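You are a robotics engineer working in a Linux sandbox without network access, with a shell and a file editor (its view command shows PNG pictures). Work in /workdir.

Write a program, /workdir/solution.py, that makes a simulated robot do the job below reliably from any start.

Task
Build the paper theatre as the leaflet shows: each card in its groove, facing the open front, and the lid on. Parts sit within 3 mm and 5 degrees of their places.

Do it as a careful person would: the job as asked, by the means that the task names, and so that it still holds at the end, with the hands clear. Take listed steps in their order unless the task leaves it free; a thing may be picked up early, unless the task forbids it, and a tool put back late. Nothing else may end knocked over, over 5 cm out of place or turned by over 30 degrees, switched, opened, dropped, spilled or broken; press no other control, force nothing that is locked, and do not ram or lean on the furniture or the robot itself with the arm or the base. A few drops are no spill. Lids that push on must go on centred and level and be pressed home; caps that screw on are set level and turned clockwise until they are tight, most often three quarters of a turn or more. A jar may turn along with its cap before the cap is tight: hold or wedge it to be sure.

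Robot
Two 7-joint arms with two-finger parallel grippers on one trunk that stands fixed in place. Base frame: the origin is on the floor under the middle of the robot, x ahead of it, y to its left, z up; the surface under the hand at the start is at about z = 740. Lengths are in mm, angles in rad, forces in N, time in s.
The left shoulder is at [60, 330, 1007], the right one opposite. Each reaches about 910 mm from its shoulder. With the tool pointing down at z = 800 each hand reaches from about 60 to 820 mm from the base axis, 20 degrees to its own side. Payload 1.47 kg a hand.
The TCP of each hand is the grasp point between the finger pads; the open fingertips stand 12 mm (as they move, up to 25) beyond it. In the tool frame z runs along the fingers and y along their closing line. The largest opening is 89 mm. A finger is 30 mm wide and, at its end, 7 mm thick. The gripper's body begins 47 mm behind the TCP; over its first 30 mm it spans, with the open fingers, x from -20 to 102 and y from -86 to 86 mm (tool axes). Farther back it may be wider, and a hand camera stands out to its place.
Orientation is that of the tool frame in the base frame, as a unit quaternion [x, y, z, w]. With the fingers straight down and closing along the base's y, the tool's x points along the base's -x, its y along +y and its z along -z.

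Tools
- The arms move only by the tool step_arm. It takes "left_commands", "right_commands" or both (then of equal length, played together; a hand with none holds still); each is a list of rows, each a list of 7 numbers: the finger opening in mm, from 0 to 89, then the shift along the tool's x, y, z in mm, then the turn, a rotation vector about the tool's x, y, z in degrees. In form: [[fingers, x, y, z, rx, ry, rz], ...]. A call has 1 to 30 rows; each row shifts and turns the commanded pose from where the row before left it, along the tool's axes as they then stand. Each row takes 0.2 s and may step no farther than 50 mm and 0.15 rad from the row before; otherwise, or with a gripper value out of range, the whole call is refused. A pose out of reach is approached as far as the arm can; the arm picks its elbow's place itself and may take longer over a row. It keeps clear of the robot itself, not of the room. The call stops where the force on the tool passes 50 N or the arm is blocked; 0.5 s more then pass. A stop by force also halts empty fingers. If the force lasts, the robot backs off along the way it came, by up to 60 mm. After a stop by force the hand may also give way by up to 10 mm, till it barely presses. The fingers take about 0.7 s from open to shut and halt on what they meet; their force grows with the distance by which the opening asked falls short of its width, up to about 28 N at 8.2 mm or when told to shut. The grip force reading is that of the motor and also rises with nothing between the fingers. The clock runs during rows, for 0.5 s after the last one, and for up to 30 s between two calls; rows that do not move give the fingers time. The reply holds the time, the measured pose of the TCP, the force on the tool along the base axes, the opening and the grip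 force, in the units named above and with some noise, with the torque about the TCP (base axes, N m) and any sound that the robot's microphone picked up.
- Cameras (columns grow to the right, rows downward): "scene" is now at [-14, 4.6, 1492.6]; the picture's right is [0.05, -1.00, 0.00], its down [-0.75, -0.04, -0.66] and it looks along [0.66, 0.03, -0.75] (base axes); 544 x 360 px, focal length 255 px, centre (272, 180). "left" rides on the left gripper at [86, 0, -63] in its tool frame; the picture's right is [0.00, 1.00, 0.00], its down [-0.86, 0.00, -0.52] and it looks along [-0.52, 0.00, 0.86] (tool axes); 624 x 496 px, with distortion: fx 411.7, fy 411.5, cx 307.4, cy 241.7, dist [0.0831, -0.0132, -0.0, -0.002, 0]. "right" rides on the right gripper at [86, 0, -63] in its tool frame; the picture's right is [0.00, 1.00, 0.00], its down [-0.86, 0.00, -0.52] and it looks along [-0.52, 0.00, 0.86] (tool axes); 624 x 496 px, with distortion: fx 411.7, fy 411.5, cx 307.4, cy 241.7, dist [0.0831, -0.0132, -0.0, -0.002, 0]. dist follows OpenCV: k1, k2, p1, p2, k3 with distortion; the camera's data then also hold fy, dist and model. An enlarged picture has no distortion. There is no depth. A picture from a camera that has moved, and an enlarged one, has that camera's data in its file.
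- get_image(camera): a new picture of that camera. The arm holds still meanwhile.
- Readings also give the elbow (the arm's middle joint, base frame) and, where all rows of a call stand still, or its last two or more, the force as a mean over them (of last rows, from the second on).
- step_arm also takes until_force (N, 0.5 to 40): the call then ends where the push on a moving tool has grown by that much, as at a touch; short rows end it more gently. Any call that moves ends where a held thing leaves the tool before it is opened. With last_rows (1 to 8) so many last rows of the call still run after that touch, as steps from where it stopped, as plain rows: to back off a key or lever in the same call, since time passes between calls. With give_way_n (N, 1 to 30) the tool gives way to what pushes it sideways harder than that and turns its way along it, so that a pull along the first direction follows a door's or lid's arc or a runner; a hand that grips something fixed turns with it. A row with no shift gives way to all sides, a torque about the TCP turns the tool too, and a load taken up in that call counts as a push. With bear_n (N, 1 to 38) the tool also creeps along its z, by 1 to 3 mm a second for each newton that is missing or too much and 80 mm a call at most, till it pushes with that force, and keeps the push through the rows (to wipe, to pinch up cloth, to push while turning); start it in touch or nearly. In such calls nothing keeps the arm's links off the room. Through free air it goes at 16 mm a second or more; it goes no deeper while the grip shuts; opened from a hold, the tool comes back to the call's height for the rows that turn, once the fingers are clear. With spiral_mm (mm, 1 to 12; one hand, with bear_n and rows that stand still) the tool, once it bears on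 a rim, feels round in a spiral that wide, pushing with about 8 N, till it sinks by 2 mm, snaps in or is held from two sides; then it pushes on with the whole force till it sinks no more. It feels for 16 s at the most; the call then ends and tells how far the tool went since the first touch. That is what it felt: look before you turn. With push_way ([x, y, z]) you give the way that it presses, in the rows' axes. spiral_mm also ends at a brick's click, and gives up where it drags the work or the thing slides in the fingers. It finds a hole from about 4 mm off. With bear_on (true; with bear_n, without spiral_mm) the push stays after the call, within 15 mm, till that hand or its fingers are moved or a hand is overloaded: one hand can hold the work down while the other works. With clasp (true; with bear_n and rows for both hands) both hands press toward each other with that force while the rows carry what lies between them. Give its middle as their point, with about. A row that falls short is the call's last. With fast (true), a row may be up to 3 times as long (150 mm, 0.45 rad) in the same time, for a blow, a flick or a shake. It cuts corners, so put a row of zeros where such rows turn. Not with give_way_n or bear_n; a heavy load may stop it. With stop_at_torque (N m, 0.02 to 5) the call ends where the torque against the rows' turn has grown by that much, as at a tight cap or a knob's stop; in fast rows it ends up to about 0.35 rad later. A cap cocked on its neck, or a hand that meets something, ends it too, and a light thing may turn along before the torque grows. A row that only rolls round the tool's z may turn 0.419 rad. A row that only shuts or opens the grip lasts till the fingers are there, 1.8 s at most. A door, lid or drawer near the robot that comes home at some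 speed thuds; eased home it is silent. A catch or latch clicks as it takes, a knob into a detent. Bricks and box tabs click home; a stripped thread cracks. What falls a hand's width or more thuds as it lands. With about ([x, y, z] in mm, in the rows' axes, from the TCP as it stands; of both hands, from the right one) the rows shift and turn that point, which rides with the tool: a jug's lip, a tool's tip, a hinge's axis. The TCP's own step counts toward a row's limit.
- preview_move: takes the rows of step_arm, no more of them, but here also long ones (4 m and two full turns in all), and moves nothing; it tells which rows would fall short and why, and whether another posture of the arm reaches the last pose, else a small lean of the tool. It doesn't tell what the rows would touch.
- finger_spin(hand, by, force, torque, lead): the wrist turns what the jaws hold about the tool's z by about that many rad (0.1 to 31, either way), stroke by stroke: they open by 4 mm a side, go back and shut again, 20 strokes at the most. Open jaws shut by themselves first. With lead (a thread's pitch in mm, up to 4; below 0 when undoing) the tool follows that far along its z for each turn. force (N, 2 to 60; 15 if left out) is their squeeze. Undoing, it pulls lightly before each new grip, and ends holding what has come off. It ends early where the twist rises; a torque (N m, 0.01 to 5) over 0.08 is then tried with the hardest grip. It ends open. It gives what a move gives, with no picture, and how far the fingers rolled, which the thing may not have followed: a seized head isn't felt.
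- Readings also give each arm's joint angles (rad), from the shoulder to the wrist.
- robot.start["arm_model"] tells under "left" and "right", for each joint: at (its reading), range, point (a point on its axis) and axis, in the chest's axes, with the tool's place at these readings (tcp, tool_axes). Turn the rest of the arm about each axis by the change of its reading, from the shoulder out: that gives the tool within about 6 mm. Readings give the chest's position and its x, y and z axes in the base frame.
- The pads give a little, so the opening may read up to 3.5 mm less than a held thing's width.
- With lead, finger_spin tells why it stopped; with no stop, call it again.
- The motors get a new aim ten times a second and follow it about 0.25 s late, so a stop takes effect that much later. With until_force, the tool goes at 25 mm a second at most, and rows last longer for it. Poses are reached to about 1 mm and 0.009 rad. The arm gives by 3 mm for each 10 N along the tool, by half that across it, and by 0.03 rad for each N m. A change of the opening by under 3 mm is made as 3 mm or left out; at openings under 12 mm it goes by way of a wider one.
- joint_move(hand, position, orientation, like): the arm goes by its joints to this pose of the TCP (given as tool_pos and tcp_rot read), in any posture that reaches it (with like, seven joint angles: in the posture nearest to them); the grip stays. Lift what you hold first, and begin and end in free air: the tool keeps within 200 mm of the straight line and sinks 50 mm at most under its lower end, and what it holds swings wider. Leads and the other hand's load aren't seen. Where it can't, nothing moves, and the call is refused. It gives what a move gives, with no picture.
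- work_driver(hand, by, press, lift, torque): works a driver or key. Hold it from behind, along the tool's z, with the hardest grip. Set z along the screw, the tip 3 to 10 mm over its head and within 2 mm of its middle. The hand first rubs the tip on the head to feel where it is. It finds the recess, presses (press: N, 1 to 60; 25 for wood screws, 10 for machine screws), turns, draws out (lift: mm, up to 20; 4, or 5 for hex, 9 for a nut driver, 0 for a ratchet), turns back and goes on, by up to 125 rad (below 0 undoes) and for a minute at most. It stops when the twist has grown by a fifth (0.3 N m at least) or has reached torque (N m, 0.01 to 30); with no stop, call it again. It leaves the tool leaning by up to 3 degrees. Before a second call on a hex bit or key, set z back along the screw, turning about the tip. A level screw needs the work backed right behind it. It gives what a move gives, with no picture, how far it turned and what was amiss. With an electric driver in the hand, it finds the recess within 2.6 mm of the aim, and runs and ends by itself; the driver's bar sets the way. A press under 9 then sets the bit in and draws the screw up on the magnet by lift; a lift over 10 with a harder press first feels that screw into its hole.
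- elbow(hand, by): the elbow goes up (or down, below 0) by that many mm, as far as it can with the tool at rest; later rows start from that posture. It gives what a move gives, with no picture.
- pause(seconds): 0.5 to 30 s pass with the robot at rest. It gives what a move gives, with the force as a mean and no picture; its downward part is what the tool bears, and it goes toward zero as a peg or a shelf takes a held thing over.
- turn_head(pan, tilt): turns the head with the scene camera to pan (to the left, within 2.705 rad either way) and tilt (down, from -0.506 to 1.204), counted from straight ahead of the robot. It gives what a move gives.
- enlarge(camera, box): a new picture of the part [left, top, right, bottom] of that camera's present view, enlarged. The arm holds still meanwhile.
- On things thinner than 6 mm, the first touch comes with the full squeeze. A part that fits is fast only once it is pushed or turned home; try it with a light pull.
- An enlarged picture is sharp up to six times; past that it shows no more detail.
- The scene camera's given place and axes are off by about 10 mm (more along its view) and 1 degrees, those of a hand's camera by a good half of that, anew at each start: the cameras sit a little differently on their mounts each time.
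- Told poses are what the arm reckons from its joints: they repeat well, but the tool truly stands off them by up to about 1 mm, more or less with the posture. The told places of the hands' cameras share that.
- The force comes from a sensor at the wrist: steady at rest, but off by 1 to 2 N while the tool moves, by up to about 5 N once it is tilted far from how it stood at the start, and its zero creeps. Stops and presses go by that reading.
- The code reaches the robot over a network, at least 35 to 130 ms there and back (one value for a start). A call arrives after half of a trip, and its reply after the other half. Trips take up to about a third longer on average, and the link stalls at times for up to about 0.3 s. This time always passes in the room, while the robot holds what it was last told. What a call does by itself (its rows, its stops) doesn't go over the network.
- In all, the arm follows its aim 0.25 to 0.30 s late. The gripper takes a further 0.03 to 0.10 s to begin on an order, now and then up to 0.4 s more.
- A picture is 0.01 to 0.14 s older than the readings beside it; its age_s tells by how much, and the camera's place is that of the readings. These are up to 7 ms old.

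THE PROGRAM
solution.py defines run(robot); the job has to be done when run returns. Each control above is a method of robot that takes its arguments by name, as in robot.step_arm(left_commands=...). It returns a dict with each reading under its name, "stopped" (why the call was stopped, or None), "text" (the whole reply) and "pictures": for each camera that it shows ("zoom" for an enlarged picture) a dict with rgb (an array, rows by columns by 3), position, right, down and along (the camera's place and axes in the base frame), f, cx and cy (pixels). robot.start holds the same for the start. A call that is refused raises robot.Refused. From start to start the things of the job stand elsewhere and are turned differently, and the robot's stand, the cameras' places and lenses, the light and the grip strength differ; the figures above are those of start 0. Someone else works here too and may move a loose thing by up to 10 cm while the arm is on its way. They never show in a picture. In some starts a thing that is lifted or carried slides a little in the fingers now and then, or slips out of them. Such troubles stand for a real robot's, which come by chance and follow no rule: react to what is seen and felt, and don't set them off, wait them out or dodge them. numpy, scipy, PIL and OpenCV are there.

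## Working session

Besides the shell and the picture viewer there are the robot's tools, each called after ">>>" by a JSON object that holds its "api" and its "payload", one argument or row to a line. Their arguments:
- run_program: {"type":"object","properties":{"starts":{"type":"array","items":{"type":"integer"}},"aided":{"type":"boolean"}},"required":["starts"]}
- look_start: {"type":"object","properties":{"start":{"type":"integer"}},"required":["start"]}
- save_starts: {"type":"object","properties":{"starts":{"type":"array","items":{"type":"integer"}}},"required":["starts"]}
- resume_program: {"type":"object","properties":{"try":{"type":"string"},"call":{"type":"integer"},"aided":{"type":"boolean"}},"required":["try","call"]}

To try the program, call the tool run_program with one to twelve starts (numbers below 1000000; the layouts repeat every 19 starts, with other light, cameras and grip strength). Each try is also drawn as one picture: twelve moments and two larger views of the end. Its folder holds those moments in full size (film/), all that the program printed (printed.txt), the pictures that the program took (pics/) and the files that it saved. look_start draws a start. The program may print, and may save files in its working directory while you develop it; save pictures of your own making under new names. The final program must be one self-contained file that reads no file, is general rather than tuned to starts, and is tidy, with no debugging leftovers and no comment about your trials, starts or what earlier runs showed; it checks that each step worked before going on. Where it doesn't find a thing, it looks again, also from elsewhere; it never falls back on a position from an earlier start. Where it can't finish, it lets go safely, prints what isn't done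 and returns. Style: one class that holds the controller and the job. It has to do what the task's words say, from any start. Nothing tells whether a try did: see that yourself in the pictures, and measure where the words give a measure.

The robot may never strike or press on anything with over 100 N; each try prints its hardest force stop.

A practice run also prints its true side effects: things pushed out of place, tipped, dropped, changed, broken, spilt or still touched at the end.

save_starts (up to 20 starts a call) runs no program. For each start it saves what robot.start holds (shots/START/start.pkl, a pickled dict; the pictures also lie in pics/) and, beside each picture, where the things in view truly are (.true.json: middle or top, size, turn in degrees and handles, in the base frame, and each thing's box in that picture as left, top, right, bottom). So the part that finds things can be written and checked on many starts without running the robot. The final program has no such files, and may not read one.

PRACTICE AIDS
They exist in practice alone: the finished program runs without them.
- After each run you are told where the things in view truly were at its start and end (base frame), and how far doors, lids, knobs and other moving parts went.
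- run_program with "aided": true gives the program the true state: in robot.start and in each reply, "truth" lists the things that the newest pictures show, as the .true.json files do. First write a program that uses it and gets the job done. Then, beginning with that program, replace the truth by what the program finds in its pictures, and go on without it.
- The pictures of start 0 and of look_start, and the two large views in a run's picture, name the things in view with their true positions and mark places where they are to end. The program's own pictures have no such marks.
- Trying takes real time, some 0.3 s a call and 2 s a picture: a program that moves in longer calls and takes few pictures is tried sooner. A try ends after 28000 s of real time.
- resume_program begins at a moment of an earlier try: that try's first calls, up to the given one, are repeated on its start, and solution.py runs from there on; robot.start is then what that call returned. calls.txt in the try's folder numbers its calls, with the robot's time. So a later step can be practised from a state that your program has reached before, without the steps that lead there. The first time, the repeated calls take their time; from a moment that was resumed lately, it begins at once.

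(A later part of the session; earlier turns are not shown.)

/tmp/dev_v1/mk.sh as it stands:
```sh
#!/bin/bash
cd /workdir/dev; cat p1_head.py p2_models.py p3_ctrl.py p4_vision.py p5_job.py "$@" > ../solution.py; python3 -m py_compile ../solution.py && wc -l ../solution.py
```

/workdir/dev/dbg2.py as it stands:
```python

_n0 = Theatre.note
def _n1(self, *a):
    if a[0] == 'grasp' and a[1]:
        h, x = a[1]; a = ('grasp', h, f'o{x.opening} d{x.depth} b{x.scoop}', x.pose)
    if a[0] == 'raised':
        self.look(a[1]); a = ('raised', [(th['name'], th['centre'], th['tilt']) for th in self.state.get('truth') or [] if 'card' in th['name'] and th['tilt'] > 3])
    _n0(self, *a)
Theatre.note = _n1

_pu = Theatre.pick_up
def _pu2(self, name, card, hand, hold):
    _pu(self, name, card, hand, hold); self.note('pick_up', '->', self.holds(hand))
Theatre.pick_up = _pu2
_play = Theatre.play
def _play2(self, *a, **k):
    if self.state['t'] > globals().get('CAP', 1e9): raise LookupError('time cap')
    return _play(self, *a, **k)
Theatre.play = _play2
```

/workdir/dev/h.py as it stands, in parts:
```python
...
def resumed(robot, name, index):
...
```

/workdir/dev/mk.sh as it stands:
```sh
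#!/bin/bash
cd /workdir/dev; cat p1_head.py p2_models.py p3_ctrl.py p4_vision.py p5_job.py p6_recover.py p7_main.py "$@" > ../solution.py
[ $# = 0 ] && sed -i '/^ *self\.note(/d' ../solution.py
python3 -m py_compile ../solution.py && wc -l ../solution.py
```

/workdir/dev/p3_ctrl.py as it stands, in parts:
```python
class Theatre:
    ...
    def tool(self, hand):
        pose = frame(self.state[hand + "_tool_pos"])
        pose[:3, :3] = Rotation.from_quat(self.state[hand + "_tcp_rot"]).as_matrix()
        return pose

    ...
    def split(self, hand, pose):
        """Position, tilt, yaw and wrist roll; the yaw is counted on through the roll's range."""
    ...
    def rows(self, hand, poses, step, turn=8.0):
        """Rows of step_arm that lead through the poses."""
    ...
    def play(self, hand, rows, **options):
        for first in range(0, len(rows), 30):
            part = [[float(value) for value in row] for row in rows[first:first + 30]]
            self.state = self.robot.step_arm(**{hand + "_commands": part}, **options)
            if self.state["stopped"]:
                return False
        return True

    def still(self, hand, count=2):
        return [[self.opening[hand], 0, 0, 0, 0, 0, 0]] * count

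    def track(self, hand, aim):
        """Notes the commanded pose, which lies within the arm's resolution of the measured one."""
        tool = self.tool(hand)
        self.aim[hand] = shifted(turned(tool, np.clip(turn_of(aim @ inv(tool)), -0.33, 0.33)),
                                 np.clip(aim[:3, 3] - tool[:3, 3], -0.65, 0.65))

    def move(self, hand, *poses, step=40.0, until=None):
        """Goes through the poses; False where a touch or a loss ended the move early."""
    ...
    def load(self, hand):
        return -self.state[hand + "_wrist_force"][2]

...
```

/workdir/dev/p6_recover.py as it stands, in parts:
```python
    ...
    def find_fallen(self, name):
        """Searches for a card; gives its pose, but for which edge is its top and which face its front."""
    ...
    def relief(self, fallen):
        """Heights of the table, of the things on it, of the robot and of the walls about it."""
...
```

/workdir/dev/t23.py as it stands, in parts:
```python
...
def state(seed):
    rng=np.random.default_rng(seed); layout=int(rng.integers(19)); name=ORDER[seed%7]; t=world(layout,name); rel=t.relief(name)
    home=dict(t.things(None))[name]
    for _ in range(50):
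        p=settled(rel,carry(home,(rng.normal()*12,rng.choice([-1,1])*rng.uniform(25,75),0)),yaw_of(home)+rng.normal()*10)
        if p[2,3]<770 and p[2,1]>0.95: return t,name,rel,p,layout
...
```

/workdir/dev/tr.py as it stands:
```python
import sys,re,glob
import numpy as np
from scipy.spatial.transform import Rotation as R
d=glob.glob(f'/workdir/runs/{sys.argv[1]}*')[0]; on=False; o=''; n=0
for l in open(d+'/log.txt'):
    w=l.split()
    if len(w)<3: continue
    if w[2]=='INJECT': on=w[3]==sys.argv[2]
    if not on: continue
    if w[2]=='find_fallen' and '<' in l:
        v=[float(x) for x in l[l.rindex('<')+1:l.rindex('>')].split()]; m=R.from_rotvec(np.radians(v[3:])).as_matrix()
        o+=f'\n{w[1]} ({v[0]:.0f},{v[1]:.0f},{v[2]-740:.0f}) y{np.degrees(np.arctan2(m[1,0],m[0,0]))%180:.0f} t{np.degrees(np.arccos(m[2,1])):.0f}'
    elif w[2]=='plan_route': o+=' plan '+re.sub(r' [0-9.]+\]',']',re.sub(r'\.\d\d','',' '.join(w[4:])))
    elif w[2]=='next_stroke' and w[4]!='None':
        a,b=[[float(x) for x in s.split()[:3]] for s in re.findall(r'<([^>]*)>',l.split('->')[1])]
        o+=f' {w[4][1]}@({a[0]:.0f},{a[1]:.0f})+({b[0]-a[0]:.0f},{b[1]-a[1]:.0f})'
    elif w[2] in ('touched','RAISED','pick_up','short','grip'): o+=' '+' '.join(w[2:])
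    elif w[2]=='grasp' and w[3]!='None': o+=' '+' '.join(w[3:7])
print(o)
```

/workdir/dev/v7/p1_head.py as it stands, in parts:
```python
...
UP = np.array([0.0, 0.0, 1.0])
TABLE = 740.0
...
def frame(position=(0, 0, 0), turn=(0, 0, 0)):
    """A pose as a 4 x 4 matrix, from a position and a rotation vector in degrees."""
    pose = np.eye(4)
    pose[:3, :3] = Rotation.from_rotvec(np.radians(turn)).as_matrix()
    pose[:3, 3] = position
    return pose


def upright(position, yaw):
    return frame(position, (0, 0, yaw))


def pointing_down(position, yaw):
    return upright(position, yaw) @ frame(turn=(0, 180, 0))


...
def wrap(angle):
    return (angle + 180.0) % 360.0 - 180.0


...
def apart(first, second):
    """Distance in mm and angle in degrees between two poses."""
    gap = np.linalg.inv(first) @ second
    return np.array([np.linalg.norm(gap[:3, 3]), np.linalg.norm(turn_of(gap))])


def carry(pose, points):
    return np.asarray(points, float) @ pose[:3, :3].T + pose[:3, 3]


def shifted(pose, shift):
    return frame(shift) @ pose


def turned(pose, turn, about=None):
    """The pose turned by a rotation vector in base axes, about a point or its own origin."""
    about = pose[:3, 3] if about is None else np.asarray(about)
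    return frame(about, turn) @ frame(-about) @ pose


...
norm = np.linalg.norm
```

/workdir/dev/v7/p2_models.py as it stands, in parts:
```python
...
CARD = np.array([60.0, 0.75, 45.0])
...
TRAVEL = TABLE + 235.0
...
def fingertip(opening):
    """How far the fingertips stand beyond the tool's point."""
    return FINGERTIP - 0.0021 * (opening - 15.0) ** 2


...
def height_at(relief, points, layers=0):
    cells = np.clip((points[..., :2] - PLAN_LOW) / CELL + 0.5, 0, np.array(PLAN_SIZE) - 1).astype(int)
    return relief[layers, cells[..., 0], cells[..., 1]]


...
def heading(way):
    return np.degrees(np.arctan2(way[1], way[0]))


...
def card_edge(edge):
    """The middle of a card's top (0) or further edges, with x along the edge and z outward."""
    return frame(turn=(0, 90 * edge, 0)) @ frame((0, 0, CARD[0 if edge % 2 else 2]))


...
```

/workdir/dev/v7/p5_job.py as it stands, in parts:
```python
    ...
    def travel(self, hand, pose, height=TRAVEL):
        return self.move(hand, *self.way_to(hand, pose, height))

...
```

```bash
cd /workdir/dev; for s in 354 349; do awk '/INJECT arch/{f=1} f' ../runs/074_start$s/log.txt | grep "dragged" | cut -d' ' -f2,4- | tr '\n' ';'; echo; done; echo; awk '/INJECT pine/{f=1} f' ../runs/074_start350/log.txt | grep "dragged" | cut -d' ' -f2,4- | tr '\n' ';'; python3 tr.py 074_start350 pine | cut -c1-150;  sed -n 570,590p ../runs/074_start354/calls.txt | tr '\n' ';'; grep "#57[2-9] \|#58[0-6] " ../runs/074_start354/log.txt | cut -c1-250
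```

```text
#564 [-0.80 0.20 0.40];#578 [-0.20 0.90 0.30];#592 [-1.00 0.80 0.30];#606 [-0.60 0.40 0.10];#620 [-0.20 0.90 0.20];#634 [-0.30 1.00 0.20];#652 [0.20 1.00 2.40];#670 [1.20 1.20 2.90];#701 [-0.80 0.20 0.30];#717 [-0.10 0.60 0.20];#730 [1.20 0.90 2.70];#783 [-2.20 0.70 4.50];#797 [-0.20 0.90 0.30];#826 [-2.20 0.60 3.20];#840 [-1.90 1.20 4.60];#855 [0.10 0.80 0.40];#869 [0.20 -1.10 3.70];#889 [0.40 -0.10 0.00];#902 [0.30 0.80 -0.20];#915 [0.00 -0.20 -0.40];#928 [0.10 -0.10 0.20];#941 [0.40 0.50 0.10];#954 [0.50 -0.50 0.00];
#388 [-0.20 2.00 6.10];#404 [0.40 -0.60 0.20];#432 [0.20 -0.70 0.00];#465 [0.60 -0.50 0.00];#493 [0.90 0.00 0.20];#515 [0.80 -0.20 -0.10];#537 [0.80 -0.30 0.20];#565 [1.00 0.10 0.10];#593 [2.10 0.10 5.20];#607 [1.60 -1.60 3.40];#621 [0.80 -0.20 0.00];#634 [1.00 -0.20 0.20];#647 [0.80 -0.50 0.40];#660 [0.70 -0.20 0.50];#673 [0.60 -0.20 0.20];#687 [0.80 -0.30 0.10];#700 [2.70 -2.90 5.30];#713 [2.60 -2.70 4.80];#726 [1.00 -0.20 0.40];#739 [1.10 -1.50 3.70];#752 [2.80 -1.60 3.30];#765 [2.70 -0.90 3.10];#778 [2.70 -0.80 3.30];#803 [2.20 -1.60 3.10];#827 [2.70 -1.00 3.50];#840 [2.30 -1.10 3.60];#860 [1.00 -0.20 -0.10];#907 [1.80 0.30 3.70];#920 [-1.10 -2.40 5.00];#935 [0.20 -1.70 4.40];#949 [1.10 -0.40 0.10];#993 [2.30 0.20 4.10];#1007 [1.00 -0.40 0.00];

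#220 [-0.40 -2.80 5.60];#233 [1.30 -2.30 4.00];#248 [0.40 -0.10 -0.70];#270 [0.30 -0.50 -0.70];#300 [0.60 -2.30 4.70];#313 [2.60 -1.30 4.80];#327 [0.60 -0.60 -0.50];#341 [2.70 -0.30 5.10];#354 [2.00 -0.40 3.50];#368 [0.00 -0.90 -0.20];#382 [2.70 -0.10 6.00];#396 [2.10 -2.60 6.30];
#201 (574,394,7) y93 t0 plan [[567 513] [478 594] [364 588] [244 582] [216 592]] l@(535,347)+(-6,120) touched True 0.07
#227 (573,492,6) y89 t0 l@(532,448)+(-9,22) touched True 0.43
#240 (567,512,6) y87 t5 l@(611,554)+(-80,89) touched True -0.15
#263 (567,512,5) y87 t5 l@(586,567)+(-81,89) touched True 0.63
#285 (567,512,5) y87 t5 l@(570,568)+(-81,89)
#293 (595,585,0) y94 t0 l@(632,532)+(-114,-8) touched True 0.33
#307 (520,586,-0) y90 t0 l@(553,530)+(-39,16) touched True 0.59
#320 (494,600,0) y88 t0 l@(525,543)+(-120,3) touched True 0.31
#334 (442,611,0) y83 t0 l@(481,663)+(-75,-21) touched True 0.16
#348 (382,592,0) y86 t0 l@(418,645)+(-17,-6) touched True 0.03
#361 (369,587,0) y87 t0 l@(398,529)+(-120,7) touched True 0.10
#375 (308,600,0) y82 t0 l@(348,651)+(-87,-22) touched True 0.11
#389 (236,581,0) y84 t0 l@(263,522)+(-21,12) touched True 0.07
#403 (223,591,0) y83 t0 left o18 d14 b90.0 short -1.84 grip left 0.00 -> 5.60 pick_up -> True grip left 20.00 -> 20.00 grip right 0.00 -> 1.60 grip ri
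570 1339.9 s get_image;571 1343.9 s step_arm;572 1344.0 s get_image;573 1348.8 s step_arm;574 1348.9 s get_image;575 1350.1 s step_arm;576 1352.0 s step_arm;577 1353.0 s pause;578 1357.6 s step_arm;579 1359.6 s step_arm;580 1366.2 s step_arm;581 1367.1 s step_arm;582 1367.1 s get_image;583 1371.3 s step_arm;584 1371.4 s get_image;585 1375.4 s step_arm;586 1375.5 s get_image;587 1380.3 s step_arm;588 1380.4 s get_image;589 1381.6 s step_arm;590 1383.4 s step_arm;1343.9 #572 search_views -> [0.98 <628.49 326.20 745.79 72.87 66.17 71.57>]
1343.9 #572 refined [1.00 1.00 0.78 0.94] [<-0.33 -0.14 -0.02 -0.02 0.02 -0.07> <-0.29 -0.16 0.03 -0.01 0.02 0.01> <-0.34 -0.33 -0.22 -0.06 -0.00 0.10> <2.32 -0.93 0.03 0.01 0.01 -0.38>]
1343.9 #572 find_fallen arch -> <628.49 326.20 745.79 72.87 66.17 71.57>
1343.9 #572 grasp None
1343.9 #572 next_stroke -> [left <668.52 280.65 768.06 150.73 98.39 -0.00> <651.61 242.20 768.06 150.73 98.39 -0.00>]
1348.8 #574 draw_near -> <628.62 326.08 745.46 72.71 66.14 71.64>
   STOP #576 step_arm: stopped in row 7 (left hand): the force on the tool changed by as much as w F [-0.5, 1.1, 1.1] [-0.1, -0.2, -0.6] T [-0.14, -0.08, 0.01] [0.01, -0.01, 0.08] gap 0.0 30.1
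1353.0 #577 touched True 0.34
1357.6 #578 dragged [-0.20 0.90 0.30]
1375.4 #586 search_views -> [0.98 <628.77 325.76 745.86 -66.77 -70.56 65.05>]
1375.4 #586 refined [1.00 1.00 0.76 0.88] [<0.08 0.30 -0.05 -0.04 0.00 -0.00> <-0.04 0.37 0.04 -0.00 0.02 0.02> <0.02 0.37 -0.01 -0.01 0.03 0.01> <0.49 0.62 0.00 0.00 -0.00 0.18>]
1375.4 #586 find_fallen arch -> <628.77 325.76 745.86 72.08 -68.21 -73.32>
1375.4 #586 grasp None
1375.4 #586 next_stroke -> [left <586.82 281.98 767.84 150.72 98.40 -0.00> <569.93 243.53 767.84 150.72 98.40 -0.00>]
```

```bash
cd /workdir/dev; cat > x24.py <<'P'
def _run(robot):
    t = resumed(robot, '074_start354', 150); h = 'left'
    for op, tilt in ((0, (0, 0)), (0, (1.5, 0)), (0, (4, 0)), (0, (15, 0)), (0, (0, 1.5)), (0, (0, 4)), (0, (0, 15)), (0, (0, 30)), (0, (3, 15)), (20, (0, 0)), (20, (0, 10)), (60, (0, 0))):
        t.opening[h] = float(op)
        p = frame((360, 330, TABLE)) @ frame(turn=(*tilt, 0)) @ pointing_down(UP * fingertip(op), 180)
        t.travel(h, shifted(p, UP * 22), height=TABLE + 100 if op or any(tilt) else TRAVEL); f0 = np.array(t.state['left_wrist_force'])
        t.move(h, shifted(p, UP * -5), step=1.5, until=3); p = shifted(t.tool(h), UP * -4); t.move(h, p)
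        out = [np.array(t.state['left_wrist_force']) - f0]
        for d in ((20, 0, 0), (0, 0, 0), (0, 20, 0), (0, 0, 0)):
            t.move(h, shifted(p, d), step=2.5); out.append(np.array(t.state['left_wrist_force']) - f0)
        print(op, tilt, 'N', np.round([o[2] for o in out], 1), 'mu', np.round([norm(o[:2]) / o[2] for o in out[1:]], 2))
        t.move(h, shifted(p, UP * 30))
P
./mk.sh debug.py dbg2.py h.py x24.py
```

```text
1850 ../solution.py
```

>>> {"api": "resume_program", "payload": {
  "try": "074_start354",
  "call": 572
}}

```text
start 354: the program ran to its end; ended at 1361 s after 7 calls; force stops 0; side effects: none; picture: runs/075_start354/film.png
truly, at the start (base frame, mm): theatre case middle [606.0, 139.0, 791.0], turned -87.0 degrees; sky card middle [708.0, -189.0, 791.0], turned -89.0 degrees; mountain card middle [571.0, 417.0, 791.0], turned -93.0 degrees; pine card middle [658.0, 553.0, 791.0], turned -93.0 degrees; cottage card middle [613.0, -196.0, 791.0], turned -89.0 degrees; orchard card middle [503.0, 560.0, 791.0], turned -93.0 degrees; fence card middle [655.0, -55.0, 791.0], turned -89.0 degrees; arch card middle [729.0, 409.0, 791.0], turned -93.0 degrees; theatre lid middle [509.0, -51.0, 763.0], turned -104.0 degrees; paper theatre parts board middle [593.0, -121.0, 749.0], turned -89.0 degrees
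truly, at the end (base frame, mm): theatre case middle [420.0, 110.0, 791.0], turned -90.0 degrees; sky card middle [461.0, 109.0, 797.0], turned -90.0 degrees; mountain card middle [447.0, 110.0, 797.0], turned -90.0 degrees; pine card middle [432.0, 110.0, 797.0], turned -90.0 degrees; cottage card middle [417.0, 111.0, 797.0], turned -90.0 degrees; orchard card middle [402.0, 110.0, 797.0], turned -90.0 degrees; fence card middle [387.0, 111.0, 797.0], turned -90.0 degrees; arch card middle [628.0, 326.0, 745.0], turned -91.0 degrees; theatre lid middle [512.0, -48.0, 763.0], turned -104.0 degrees; paper theatre parts board middle [616.0, 485.0, 749.0], turned -93.0 degrees
RuntimeError: the left arm fell short of its aim
```

```bash
cd /workdir/dev; tail -12 ../runs/075_start354/log.txt | cut -c1-200; sed -i 's/frame((360, 330, TABLE))/frame((470, 275, TABLE))/; s/h = .left.$/h = "left"; t.unfold(h)/' x24.py; ./mk.sh debug.py dbg2.py h.py x24.py
```

```text
   STOP #3 step_arm: stopped in row 17 (left hand): the force on the tool changed by as much as  F [-0.7, 0.7, 0.4] [0.1, -0.2, -0.5] T [-0.08, -0.13, 0.01] [0.01, 0.03, 0.07] gap 0.0 30.1
Traceback (most recent call last):
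  File "solution.py", line 1731, in run
    try: _run(_Robot(robot))
         ~~~~^^^^^^^^^^^^^^^
  File "solution.py", line 1848, in _run
    t.move(h, shifted(p, d), step=2.5); out.append(np.array(t.state['left_wrist_force']) - f0)
    ~~~~~~^^^^^^^^^^^^^^^^^^^^^^^^^^^^
  File "solution.py", line 615, in move
    raise RuntimeError(f"the {hand} arm fell short of its aim")
RuntimeError: the left arm fell short of its aim
real 8
1850 ../solution.py
```

>>> {"api": "resume_program", "payload": {
  "try": "074_start354",
  "call": 572
}}

```text
start 354: the program ran to its end; ended at 1366 s after 9 calls; force stops 0; side effects: none; picture: runs/076_start354/film.png
truly, at the start (base frame, mm): theatre case middle [606.0, 139.0, 791.0], turned -87.0 degrees; sky card middle [708.0, -189.0, 791.0], turned -89.0 degrees; mountain card middle [571.0, 417.0, 791.0], turned -93.0 degrees; pine card middle [658.0, 553.0, 791.0], turned -93.0 degrees; cottage card middle [613.0, -196.0, 791.0], turned -89.0 degrees; orchard card middle [503.0, 560.0, 791.0], turned -93.0 degrees; fence card middle [655.0, -55.0, 791.0], turned -89.0 degrees; arch card middle [729.0, 409.0, 791.0], turned -93.0 degrees; theatre lid middle [509.0, -51.0, 763.0], turned -104.0 degrees; paper theatre parts board middle [593.0, -121.0, 749.0], turned -89.0 degrees
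truly, at the end (base frame, mm): theatre case middle [420.0, 110.0, 791.0], turned -90.0 degrees; sky card middle [461.0, 109.0, 797.0], turned -90.0 degrees; mountain card middle [447.0, 110.0, 797.0], turned -90.0 degrees; pine card middle [432.0, 110.0, 797.0], turned -90.0 degrees; cottage card middle [417.0, 111.0, 797.0], turned -90.0 degrees; orchard card middle [402.0, 110.0, 797.0], turned -90.0 degrees; fence card middle [387.0, 111.0, 797.0], turned -90.0 degrees; arch card middle [628.0, 326.0, 745.0], turned -91.0 degrees; theatre lid middle [512.0, -48.0, 763.0], turned -104.0 degrees; paper theatre parts board middle [616.0, 485.0, 749.0], turned -93.0 degrees; paper theatre parts board middle [593.0, -121.0, 749.0], turned -89.0 degrees; paper theatre leaflet middle [896.0, 193.0, 873.0], turned -90.0 degrees
RuntimeError: the left arm fell short of its aim
```

```bash
cd /workdir/dev; cat > x24.py <<'P'
def _run(robot):
    t = resumed(robot, '074_start354', 150); h = 'left'
    def go(p, step=2.5):
        t.play(h, t.rows(h, [p], step) + t.still(h, 3)); t.aim[h] = p
    for op, tilt in ((0, (0, 0)), (0, (1.5, 0)), (0, (4, 0)), (0, (15, 0)), (0, (0, 1.5)), (0, (0, 4)), (0, (0, 15)), (0, (0, 30)), (0, (3, 15)), (20, (0, 0)), (20, (0, 10)), (60, (0, 0))):
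        t.opening[h] = float(op)
        p = frame((470, 275, TABLE)) @ frame(turn=(*tilt, 0)) @ pointing_down(UP * fingertip(op), 180)
        t.travel(h, shifted(p, UP * 22), height=TABLE + 60 if op or any(tilt) else TRAVEL); f0 = np.array(t.state['left_wrist_force'])
        t.move(h, shifted(p, UP * -5), step=1.5, until=3); p = shifted(t.aim[h], UP * -3); go(p)
        out = [np.array(t.state['left_wrist_force']) - f0]; dev = []
        for d in ((20, 0, 0), (0, 0, 0), (0, 20, 0), (0, 0, 0)):
            go(shifted(p, d)); out.append(np.array(t.state['left_wrist_force']) - f0); dev.append(apart(t.aim[h], t.tool(h)))
        print(op, tilt, 'N', np.round([o[2] for o in out], 1), 'mu', np.round([norm(o[:2]) / o[2] for o in out[1:]], 2), np.round(np.max(dev, 0), 1))
        go(shifted(p, UP * 30), 10); t.track(h, t.aim[h])
P
./mk.sh debug.py dbg2.py h.py x24.py
```

```text
1852 ../solution.py
```

>>> {"api": "resume_program", "payload": {
  "try": "074_start354",
  "call": 572
}}

```text
start 354: the program ran to its end; ended at 1605 s after 109 calls; force stops 0; side effects: none; picture: runs/077_start354/film.png
truly, at the start (base frame, mm): theatre case middle [606.0, 139.0, 791.0], turned -87.0 degrees; sky card middle [708.0, -189.0, 791.0], turned -89.0 degrees; mountain card middle [571.0, 417.0, 791.0], turned -93.0 degrees; pine card middle [658.0, 553.0, 791.0], turned -93.0 degrees; cottage card middle [613.0, -196.0, 791.0], turned -89.0 degrees; orchard card middle [503.0, 560.0, 791.0], turned -93.0 degrees; fence card middle [655.0, -55.0, 791.0], turned -89.0 degrees; arch card middle [729.0, 409.0, 791.0], turned -93.0 degrees; theatre lid middle [509.0, -51.0, 763.0], turned -104.0 degrees; paper theatre parts board middle [593.0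, -121.0, 749.0], turned -89.0 degrees
truly, at the end (base frame, mm): theatre case middle [420.0, 110.0, 791.0], turned -90.0 degrees; sky card middle [461.0, 109.0, 797.0], turned -90.0 degrees; mountain card middle [447.0, 110.0, 797.0], turned -90.0 degrees; pine card middle [432.0, 110.0, 797.0], turned -90.0 degrees; cottage card middle [417.0, 111.0, 797.0], turned -90.0 degrees; orchard card middle [402.0, 110.0, 797.0], turned -90.0 degrees; fence card middle [387.0, 111.0, 797.0], turned -90.0 degrees; arch card middle [628.0, 326.0, 745.0], turned -91.0 degrees; theatre lid middle [512.0, -48.0, 763.0], turned -104.0 degrees; paper theatre parts board middle [616.0, 485.0, 749.0], turned -93.0 degrees; paper theatre parts board middle [593.0, -121.0, 749.0], turned -89.0 degrees; paper theatre leaflet middle [896.0, 193.0, 873.0], turned -90.0 degrees
0 (0, 0) N [8.1 8.2 4.8 7.1 6.3] mu [0.66 0.7  0.68 0.56] [4.9 0.6]
0 (1.5, 0) N [8.1 9.2 5.6 8.2 8.2] mu [0.6  0.57 0.52 0.61] [5.2 0.4]
0 (4, 0) N [7.7 8.9 5.2 7.2 7.5] mu [0.63 0.65 0.61 0.68] [5.7 0.4]
0 (15, 0) N [7.4 9.1 5.1 7.1 7.5] mu [0.65 0.75 0.59 0.6 ] [5.1 0.5]
0 (0, 1.5) N [8.  9.5 4.8 6.8 6.9] mu [0.57 0.59 0.59 0.59] [5. 1.]
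0 (0, 4) N [8.2 8.5 5.3 6.6 6.7] mu [0.62 0.57 0.59 0.7 ] [4.7 0.7]
0 (0, 15) N [7.9 7.6 4.6 6.7 6.7] mu [0.65 0.74 0.67 0.69] [5.4 0.7]
0 (0, 30) N [ 7.6 10.7  5.2  9.8  7. ] mu [0.57 0.79 0.59 0.57] [5.3 0.8]
0 (3, 15) N [7.6 7.9 5.6 7.  7.1] mu [0.47 0.57 0.57 0.56] [5.  0.8]
20 (0, 0) N [8.9 9.7 5.3 6.8 7.7] mu [0.65 0.61 0.59 0.52] [5.1 0.4]
20 (0, 10) N [8.1 9.7 5.1 6.6 7. ] mu [0.6  0.67 0.53 0.56] [4.9 0.9]
60 (0, 0) N [ 8.3 11.3  6.   6.5  7.1] mu [0.25 0.57 0.15 0.11] [4.8 0.3]
```

```bash
cd /workdir/dev; grep -l "push(\|scoop(" x*.py; grep -h "push(" x*.py | head; for d in ../runs/0[12]*; do if grep -q "pushed" $d/log.txt 2>/dev/null; then echo $d; grep -h "pushed\|down\|centre" $d/log.txt | cut -c1-160 | head -14; fi; done | head -70
```

```text
x5.py
x7.py
    c = push(t, h, c, 0, 170); t.note(c, true(t, 'mountain'))
    c = push(t, h, c, 3, 150, 150, op=80); t.note(c, true(t, 'mountain'))
    c = push(t, h, c, 1, 150, -150, op=80); t.note(c, true(t, 'mountain'))
    c = push(t, h, c, 3, 100, -110, op=80); t.note(c, true(t, 'mountain'))
    c = push(t, h, c, 1, 100, 110, op=80); t.note(c, true(t, 'mountain'))
../runs/024_start101
389.5 #10 down -0.06 [-1.40 -0.60 6.30]
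394.9 #11 pushed [-0.20 -3.20 7.00] <0.16 -0.40 -0.25 -0.08 -0.19 -0.16>
396.8 #13 <282.00 621.00 740.00 0.00 0.00 90.00> {centre:[283.00 622.00 741.00] yaw:-90.00 tilt:90 foot_top_z:[740.00 742.00]}
407.3 #17 down -0.34 [-1.20 -1.20 5.80]
412.1 #18 pushed [-2.20 -2.50 5.60] <-0.45 1.01 0.86 0.32 -0.04 -0.35>
414.0 #20 <408.22 689.95 740.00 0.00 0.00 147.30> {centre:[406.00 617.00 741.00] yaw:-59.00 tilt:90 foot_top_z:[740.00 742.00]}
423.5 #24 down -0.94 [0.80 0.50 4.20]
428.3 #25 pushed [4.20 0.90 7.20] <3.14 -0.20 0.95 0.57 0.06 0.24>
430.2 #27 <282.00 621.00 740.00 0.00 0.00 90.00> {centre:[310.00 575.00 741.00] yaw:-74.00 tilt:90 foot_top_z:[740.00 742.00]}
440.3 #31 down -1.04 [-1.30 0.10 6.30]
444.0 #32 pushed [-2.60 0.50 6.50] <1.56 0.91 0.49 -0.54 0.61 0.54>
445.8 #34 <368.78 578.59 740.00 0.00 0.00 37.91> {centre:[348.00 556.00 741.00] yaw:-95.00 tilt:90 foot_top_z:[740.00 742.00]}
454.7 #38 down 0.26 [-1.10 -1.10 5.90]
458.9 #39 pushed [-0.30 -0.70 7.00] <-1.36 -0.70 0.79 0.23 0.06 -0.23>
```

```bash
cd /workdir/runs; for d in 0[0-7]*; do if grep -q "slipped" $d/printed.txt 2>/dev/null; then n=$(grep -c slipped $d/printed.txt); i=$(grep -c INJECT $d/log.txt 2>/dev/null); [ "$n" -gt "${i:-0}" ] && echo "$d slips $n inj $i: $(grep slipped $d/printed.txt | sed 's/Trying again, as the //; s/ slipped.*//' | tr '\n' ' ') $(tail -1 $d/printed.txt | cut -c1-40)"; fi; done; grep -h -B2 -A3 "left the tool" 0[3-7]*/log.txt | grep -v "^--" | grep "STOP\|grip\|sight\|find_fallen" | cut -c1-130 | head -60
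```

```text
014_start102 slips 1 inj 0: RuntimeError: the pine  RuntimeError: the pine slipped out of th
014_start104 slips 1 inj 0: RuntimeError: the cottage  RuntimeError: the cottage slipped out of
018_start102 slips 1 inj 0: RuntimeError: the pine  RuntimeError: the pine slipped out of th
026_start120 slips 1 inj 0: the pine  the pine slipped out of the fingers
029_start120 slips 1 inj 0: RuntimeError: the pine card  RuntimeError: the pine card slipped out 
030_start120 slips 1 inj 0: RuntimeError: the pine card  RuntimeError: the pine card slipped out 
036_start142 slips 1 inj 0: sky  Given up, as the sky card could not be s
038_start161 slips 1 inj 0: sky  Given up, as no way was found to get at 
050_start173 slips 2 inj 1: sky cottage  Given up, as the cottage card could not 
051_start177 slips 1 inj 0: lid  The theatre is built.
051_start181 slips 1 inj 0: sky  The theatre is built.
054_start315 slips 1 inj : orchard  The theatre is built.
063_start545 slips 1 inj 0: sky  The theatre is built.
066_start330 slips 1 inj 0: fence  The theatre is built.
067_start339 slips 5 inj 2: sky cottage orchard lid lid  The theatre is built.
068_start606 slips 2 inj : pine pine card  The theatre is built.
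070_start344 slips 2 inj 1: mountain mountain card  Given up, as the mountain card was not f
074_start347 slips 4 inj 3: pine cottage orchard arch  The theatre is built.
074_start354 slips 4 inj 3: pine fence fence card arch  LookupError: time cap
120.0 #55 grip right 0.00 -> 1.60
   STOP #57 step_arm: stopped in row 7 (right hand): the held thing left the tool; the commanded  F [-0.1, 0.4, 0.0] [0.1, 0.0, -0
157.4 #77 grip right 0.00 -> 6.00
   STOP #78 step_arm: stopped in row 8 (right hand): the held thing left the tool; the commanded  F [-0.2, 0.3, -0.1] [1.4, -0.5, 
158.6 #80 grip left 0.00 -> 8.30
   STOP #81 step_arm: stopped in row 4 (left hand): the held thing left the tool; the commanded p F [-1.4, 0.2, -1.5] [-0.3, -0.2,
   STOP #83 step_arm: stopped in row 3 (left hand): the force on the tool changed by as much as w F [1.1, 0.8, 0.9] [0.0, 0.2, 0.3
164.3 #85 grip left 25.10 -> 24.80
123.5 #55 grip right 0.00 -> 1.50
   STOP #57 step_arm: stopped in row 4 (right hand): the held thing left the tool; the commanded  F [0.4, 0.0, 0.2] [-0.1, 0.0, 0.
425.9 #22 grip right 0.00 -> 1.50
   STOP #23 step_arm: stopped in row 5 (right hand): the held thing left the tool; the commanded  F [-0.7, 0.1, 0.0] [0.0, 0.0, 0.
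429.9 #25 grip right 18.00 -> 18.00
121.9 #54 grip right 0.00 -> 1.70
   STOP #56 step_arm: stopped in row 4 (right hand): the held thing left the tool; the commanded  F [0.0, 0.1, 0.2] [-0.1, 0.8, 0.
370.2 #184 grip right 0.00 -> 21.60
   STOP #185 step_arm: stopped in row 7 (right hand): the held thing left the tool; the commanded  F [-0.1, 0.6, -0.5] [0.1, -0.5,
148.1 #57 grip right 0.00 -> 1.50
   STOP #59 step_arm: stopped in row 5 (right hand): the held thing left the tool; the commanded  F [-0.5, 0.1, 0.3] [-0.1, -0.3, 
133.2 #55 grip right 0.00 -> 1.60
   STOP #57 step_arm: stopped in row 18 (right hand): the held thing left the tool; the commanded F [-0.1, 0.1, -0.3] [0.2, -0.2, 
377.0 #217 grip right 0.00 -> 1.10
   STOP #219 step_arm: stopped in row 5 (right hand): the held thing left the tool; the commanded  F [-0.1, -0.1, -0.1] [0.5, 0.2,
147.7 #58 grip right 0.00 -> 1.60
   STOP #60 step_arm: stopped in row 4 (right hand): the held thing left the tool; the commanded  F [-0.3, -0.3, 0.3] [-0.1, 0.0, 
439.5 #186 grip right 0.00 -> 1.60
   STOP #187 step_arm: stopped in row 7 (right hand): the held thing left the tool; the commanded  F [-0.6, 0.0, 0.0] [0.3, -0.2, 
534.7 #232 grip left 0.00 -> 1.60
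   STOP #234 step_arm: stopped in row 4 (left hand): the held thing left the tool; the commanded p F [-0.4, 0.1, 0.1] [0.3, -0.3, 
455.6 #204 grip left 0.00 -> 7.30
   STOP #207 step_arm: stopped in row 6 (left hand): the held thing left the tool; the commanded p F [-0.7, -1.2, 0.9] [-0.5, 0.2,
629.5 #279 grip left 0.00 -> 5.60
   STOP #281 step_arm: stopped in row 8 (left hand): the held thing left the tool; the commanded p F [-0.1, -1.5, 1.7] [-0.4, 0.1,
286.9 #121 grip left 0.00 -> 1.30
   STOP #122 step_arm: stopped in row 8 (left hand): the held thing left the tool; the commanded p F [0.4, 0.0, -0.2] [0.4, 0.2, -
   STOP #187 step_arm: stopped in row 16 (right hand): the held thing left the tool; the commanded F [-1.0, 0.2, 0.7] [-1.1, -0.1,
```

```bash
cd /workdir/dev; cat lib.py t39.py; python3 - <<'P'
import pickle
L=pickle.load(open('landings.pkl','rb')); print(len(L)); print(L[0])
P
nproc; grep -l landings t*.py
```

```text
import pickle, types, time
exec(''.join(open('/workdir/dev/'+f).read() for f in ['p1_head.py','p2_models.py','p3_ctrl.py','p4_vision.py']))
from truth import start, truth
from mont import mont
def offline():
    return Theatre(types.SimpleNamespace(start=start(0)))
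def mk(t,l):
    t.state=l['st']; v=t.view(l['hand'],l['pic']); v['rgb']=l['pic']['rgb']; return v
def tpose(tr,n):
    c=list(tr[n]['centre']); c[2]={'case':740,'lid':758}.get(n,791); return upright(c,tr[n]['yaw'])
def draw(t,v,things,mount=None,sc=1):
    eye=v['told']@(mount or t.mount)[v['camera']]
    im=cv2.resize(np.ascontiguousarray(v['image'][:,:,::-1]).astype(np.uint8),None,fx=sc,fy=sc,interpolation=cv2.INTER_CUBIC)
    solids=things
    for n,p in things:
        m=t.match(v,eye,n,p,solids,2)
        if m is None: continue
        px=project(v,carry(inv(eye)@p,m[0])); good=(np.abs(((px-m[1])*m[2]).sum(1))<1.2)&(m[3]>0)
        for q,nn,g in zip((px+.5)*sc-.5,m[2],good):
            d=nn[::-1]*(1,-1)*2*sc
            cv2.line(im,tuple(np.round((q-d)*16).astype(int)),tuple(np.round((q+d)*16).astype(int)),(0,255,0) if g else (0,0,255),1,cv2.LINE_AA,4)
    return im
def diff(a,b):
    d=inv(b)@a; return np.round(np.r_[d[:3,3],turn_of(d)],2)
exec('class Theatre(Theatre):\n'+open('/workdir/dev/p5_job.py').read()+open('/workdir/dev/p6_recover.py').read()+'    def note(self,*a): pass\n')
import glob
class Run:
    def __init__(s,name):
        s.dir=sorted(glob.glob(f'/workdir/runs/{name}*'))[-1]; s.log=pickle.load(open(s.dir+'/views.pkl','rb')); s.t=offline()
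    def __call__(s,i):
        l=s.log[i]; l=dict(l,pic=dict(l['pic'],rgb=cv2.imdecode(l['pic']['rgb'],1)))
        s.t.mount=dict(l['mount']); s.t.place=dict(l['place']); return mk(s.t,l)
def fm(a): return '<' + ' '.join(f'{v:.2f}' for v in np.r_[a[:3, 3], turn_of(a)]) + '>'
from lib import *
import sys
from multiprocessing import Pool
def setup(c):
    t=offline(); t.place=dict(c['place']); t.waiting=ORDER[ORDER.index(c['name']):]
    for n in ORDER[:ORDER.index(c['name'])]: t.models['case']['boxes'].append(carry(t.seat(n),[-CARD,CARD]))
    t.can_get_to=lambda *a: True; t.table=upright((c['edge'],0,TABLE),0)
    t.card_holds=[h for h in t.card_holds if h.depth>=DEEP or not h.scoop]
    relief=t.relief(c['name'])
    tried=[settled(relief,carry(t.table,(18,y,0)),90) for y in (-100,-50,0,50,100,550)]
    t.edge_places=np.array([card[1,3] for card in tried if t.best_grasp(relief,card)]+[600])
    return t,relief
def one(c):
    t,relief=setup(c); s=f"{c['run'][:3]}_{c['run'][-3:]}{c['call']:>5} {c['name']:8} {np.round(c['card'][:3,3]-UP*740)} yaw {heading(c['card'][:3,0]):.0f} edge {c['edge']:.0f}"
    if t.best_grasp(relief,c['card']): return s+' GRASP'
    t0=time.time(); r=t.plan_route(relief,c['name'],c['card'],[c['card'][:3,3]])
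    return s+f' {t.edge_places.round()} {time.time()-t0:.0f}s '+(' '.join(f'({p[0]:.0f},{p[1]:.0f})' for p in r) or 'NONE')
if __name__=='__main__':
    cv2.setNumThreads(0)
    with Pool(4) as p: R=p.map(one,pickle.load(open('landings.pkl','rb')),1)
    print(sum('GRASP' in r for r in R),'direct of',len(R))
    for r in R:
        if 'GRASP' not in r: print(r)
75
{'run': '036_start140', 'call': '#73', 'name': 'sky', 'card': array([[-4.59065886e-01,  7.24811913e-01, -5.13718019e-01,
         6.82490000e+02],
       [-8.88389032e-01, -3.77679316e-01,  2.61004335e-01,
        -2.70220000e+02],
       [-4.84161811e-03,  5.76199640e-01,  8.17294643e-01,
         7.83310000e+02],
       [ 0.00000000e+00,  0.00000000e+00,  0.00000000e+00,
         1.00000000e+00]]), 'place': {'case': array([[-4.62510091e-04,  9.99998926e-01, -1.39066680e-03,
         4.41931554e+02],
       [-9.99999546e-01, -4.63668883e-04, -8.33056636e-04,
         3.15228206e+01],
       [-8.33700550e-04,  1.39028087e-03,  9.99998686e-01,
         7.40021518e+02],
       [ 0.00000000e+00,  0.00000000e+00,  0.00000000e+00,
         1.00000000e+00]]), 'lid': array([[-1.97261618e-01,  9.80350738e-01, -5.33443019e-04,
         5.48256731e+02],
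       [-9.80350883e-01, -1.97261572e-01,  1.38310832e-04,
        -1.43992428e+02],
       [ 3.03653174e-05,  5.50244753e-04,  9.99999848e-01,
         7.57791032e+02],
       [ 0.00000000e+00,  0.00000000e+00,  0.00000000e+00,
         1.00000000e+00]]), 'big set': array([[-1.85157794e-02,  9.99828568e-01, -3.47384701e-05,
         6.58955419e+02],
       [-9.99828560e-01, -1.85157747e-02,  1.32707574e-04,
         3.87584703e+02],
       [ 1.32041614e-04,  3.71896987e-05,  9.99999991e-01,
         7.40012545e+02],
       [ 0.00000000e+00,  0.00000000e+00,  0.00000000e+00,
         1.00000000e+00]]), 'small set': array([[-1.96991009e-01,  9.80403680e-01, -1.77967586e-03,
         6.15858960e+02],
       [-9.80405230e-01, -1.96991333e-01, -7.12271170e-06,
        -2.13670159e+02],
       [-3.57563853e-04,  1.74340041e-03,  9.99998416e-01,
         7.39736289e+02],
       [ 0.00000000e+00,  0.00000000e+00,  0.00000000e+00,
         1.00000000e+00]])}, 'edge': np.float64(251.0)}
2
t38.py
t39.py
```

```bash
cd /workdir/dev; cat > x25.py <<'P'
def _run(robot):
    t = resumed(robot, '074_start354', 150); h = 'left'; t.waiting = ['arch']; t.last_seen = np.array([628, 326, 745.])
    card = t.find_fallen('arch'); relief = t.relief('arch')
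    for want, length, op, pitch, pre in ((-90, 80, 40, 3, 1.0), (180, 120, 40, 3, 1.0), (158, 100, 40, 3, 0.5), (90, 100, 40, 20, 1.0), (202, 60, 30, 3, 1.0), (-22, 60, 24, 3, 1.0), (-112, 60, 40, 3, 0)):
        yaw = heading(card[:3, 0]); turn = round(wrap(want - yaw) / 22.5) * 22.5; q = round(turn / 90); skew = turn - 90 * q
        back = card @ card_edge((q - 1) % 4); half = CARD[0 if q % 2 == 0 else 2]
        spot = carry(back, (np.clip(half * np.tan(np.radians(skew)), half - 105 + op / 2 + 8, 105 - half - op / 2 - 8), 0, 5)); spot[2] = height_at(relief, spot)
        way = upright(0, yaw + turn)[:3, 0]; out = back[:3, 2] * (1, 1, 0); out /= norm(out)
        poses = [turned(pointing_down(spot + 15 * out + UP * fingertip(op), heading(out) + r), -np.cross(UP, out) * pitch, spot) for r in (0, 180)]
        p = min(poses, key=lambda p: abs(t.split(h, p)[1]))
        t.opening[h] = float(op); t.travel(h, shifted(p, UP * 10)); t.move(h, shifted(p, UP * -5), step=1.5, until=3)
        off = t.tool(h)[2, 3] - p[2, 3]; p = shifted(p, UP * (off - pre)); t.move(h, p); f0 = t.state['left_wrist_force']
        t.move(h, shifted(p, way * length - 5 * out), step=4); f1 = t.state['left_wrist_force']
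        t.move(h, shifted(t.aim[h], out * 2), shifted(t.aim[h], out * 2 + UP * 30), step=5)
        goal = card[:3, 3] + way * length; t.last_seen = goal; card = t.find_fallen('arch')
        print(want, length, op, pitch, pre, 'off %.1f' % off, f0, f1, 'miss', np.round(card[:3, 3] - goal, 1), 'turned %.0f' % ((heading(card[:3, 0]) - yaw + 90) % 180 - 90))
P
./mk.sh debug.py dbg2.py h.py x25.py; python3 - <<'P'
import pickle
v=pickle.load(open('/workdir/runs/074_start354/views.pkl','rb'))
print([i for i,l in enumerate(v) if abs(l['st']['t']-1344)<1])
P
```

```text
1854 ../solution.py
[178]
```

>>> {"api": "resume_program", "payload": {
  "try": "074_start354",
  "call": 572
}}

```text
start 354: the program ran to its end; ended at 1595 s after 95 calls; force stops 0; side effects: none; picture: runs/078_start354/film.png
truly, at the start (base frame, mm): theatre case middle [606.0, 139.0, 791.0], turned -87.0 degrees; sky card middle [708.0, -189.0, 791.0], turned -89.0 degrees; mountain card middle [571.0, 417.0, 791.0], turned -93.0 degrees; pine card middle [658.0, 553.0, 791.0], turned -93.0 degrees; cottage card middle [613.0, -196.0, 791.0], turned -89.0 degrees; orchard card middle [503.0, 560.0, 791.0], turned -93.0 degrees; fence card middle [655.0, -55.0, 791.0], turned -89.0 degrees; arch card middle [729.0, 409.0, 791.0], turned -93.0 degrees; theatre lid middle [509.0, -51.0, 763.0], turned -104.0 degrees; paper theatre parts board middle [593.0, -121.0, 749.0], turned -89.0 degrees
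truly, at the end (base frame, mm): theatre case middle [420.0, 110.0, 791.0], turned -90.0 degrees; sky card middle [461.0, 109.0, 797.0], turned -90.0 degrees; mountain card middle [447.0, 110.0, 797.0], turned -90.0 degrees; pine card middle [432.0, 110.0, 797.0], turned -90.0 degrees; cottage card middle [417.0, 111.0, 797.0], turned -90.0 degrees; orchard card middle [402.0, 110.0, 797.0], turned -90.0 degrees; fence card middle [387.0, 111.0, 797.0], turned -90.0 degrees; arch card middle [455.0, 322.0, 741.0], turned -89.0 degrees; theatre lid middle [512.0, -48.0, 763.0], turned -104.0 degrees; paper theatre parts board middle [654.0, 485.0, 749.0], turned -89.0 degrees
-90 80 40 3 1.0 off 0.5 [-0.6, 0.4, 0.2] [-0.8, 0.9, 0.0] miss [ 1.9 36.4 -4.7] turned 0
180 120 40 3 1.0 off 0.9 [-0.7, 0.7, 0.5] [-0.4, 0.7, 0.7] miss [-0.  -1.3 -0.2] turned 0
158 100 40 3 0.5 off 1.0 [-0.3, 0.3, 0.1] [0.0, 0.2, 0.1] miss [ -0.2 -31.3  -0.1] turned 0
90 100 40 20 1.0 off 0.5 [-1.2, 0.6, 0.6] [-0.2, -3.5, 7.9] miss [-3.6  0.4  0.1] turned 0
202 60 30 3 1.0 off 0.4 [-0.3, 0.9, 0.5] [-0.4, 0.9, -0.1] miss [55.5 23.   0.1] turned -0
-22 60 24 3 1.0 off 0.6 [-0.2, 0.3, 0.2] [-18.9, 2.7, 10.2] miss [-9.1  9.2  0.1] turned 1
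-112 60 40 3 0 off -5.1 [0.7, 0.5, 2.7] [-0.4, 2.1, 4.0] miss [17.5 -0.3 -0.6] turned 0
```

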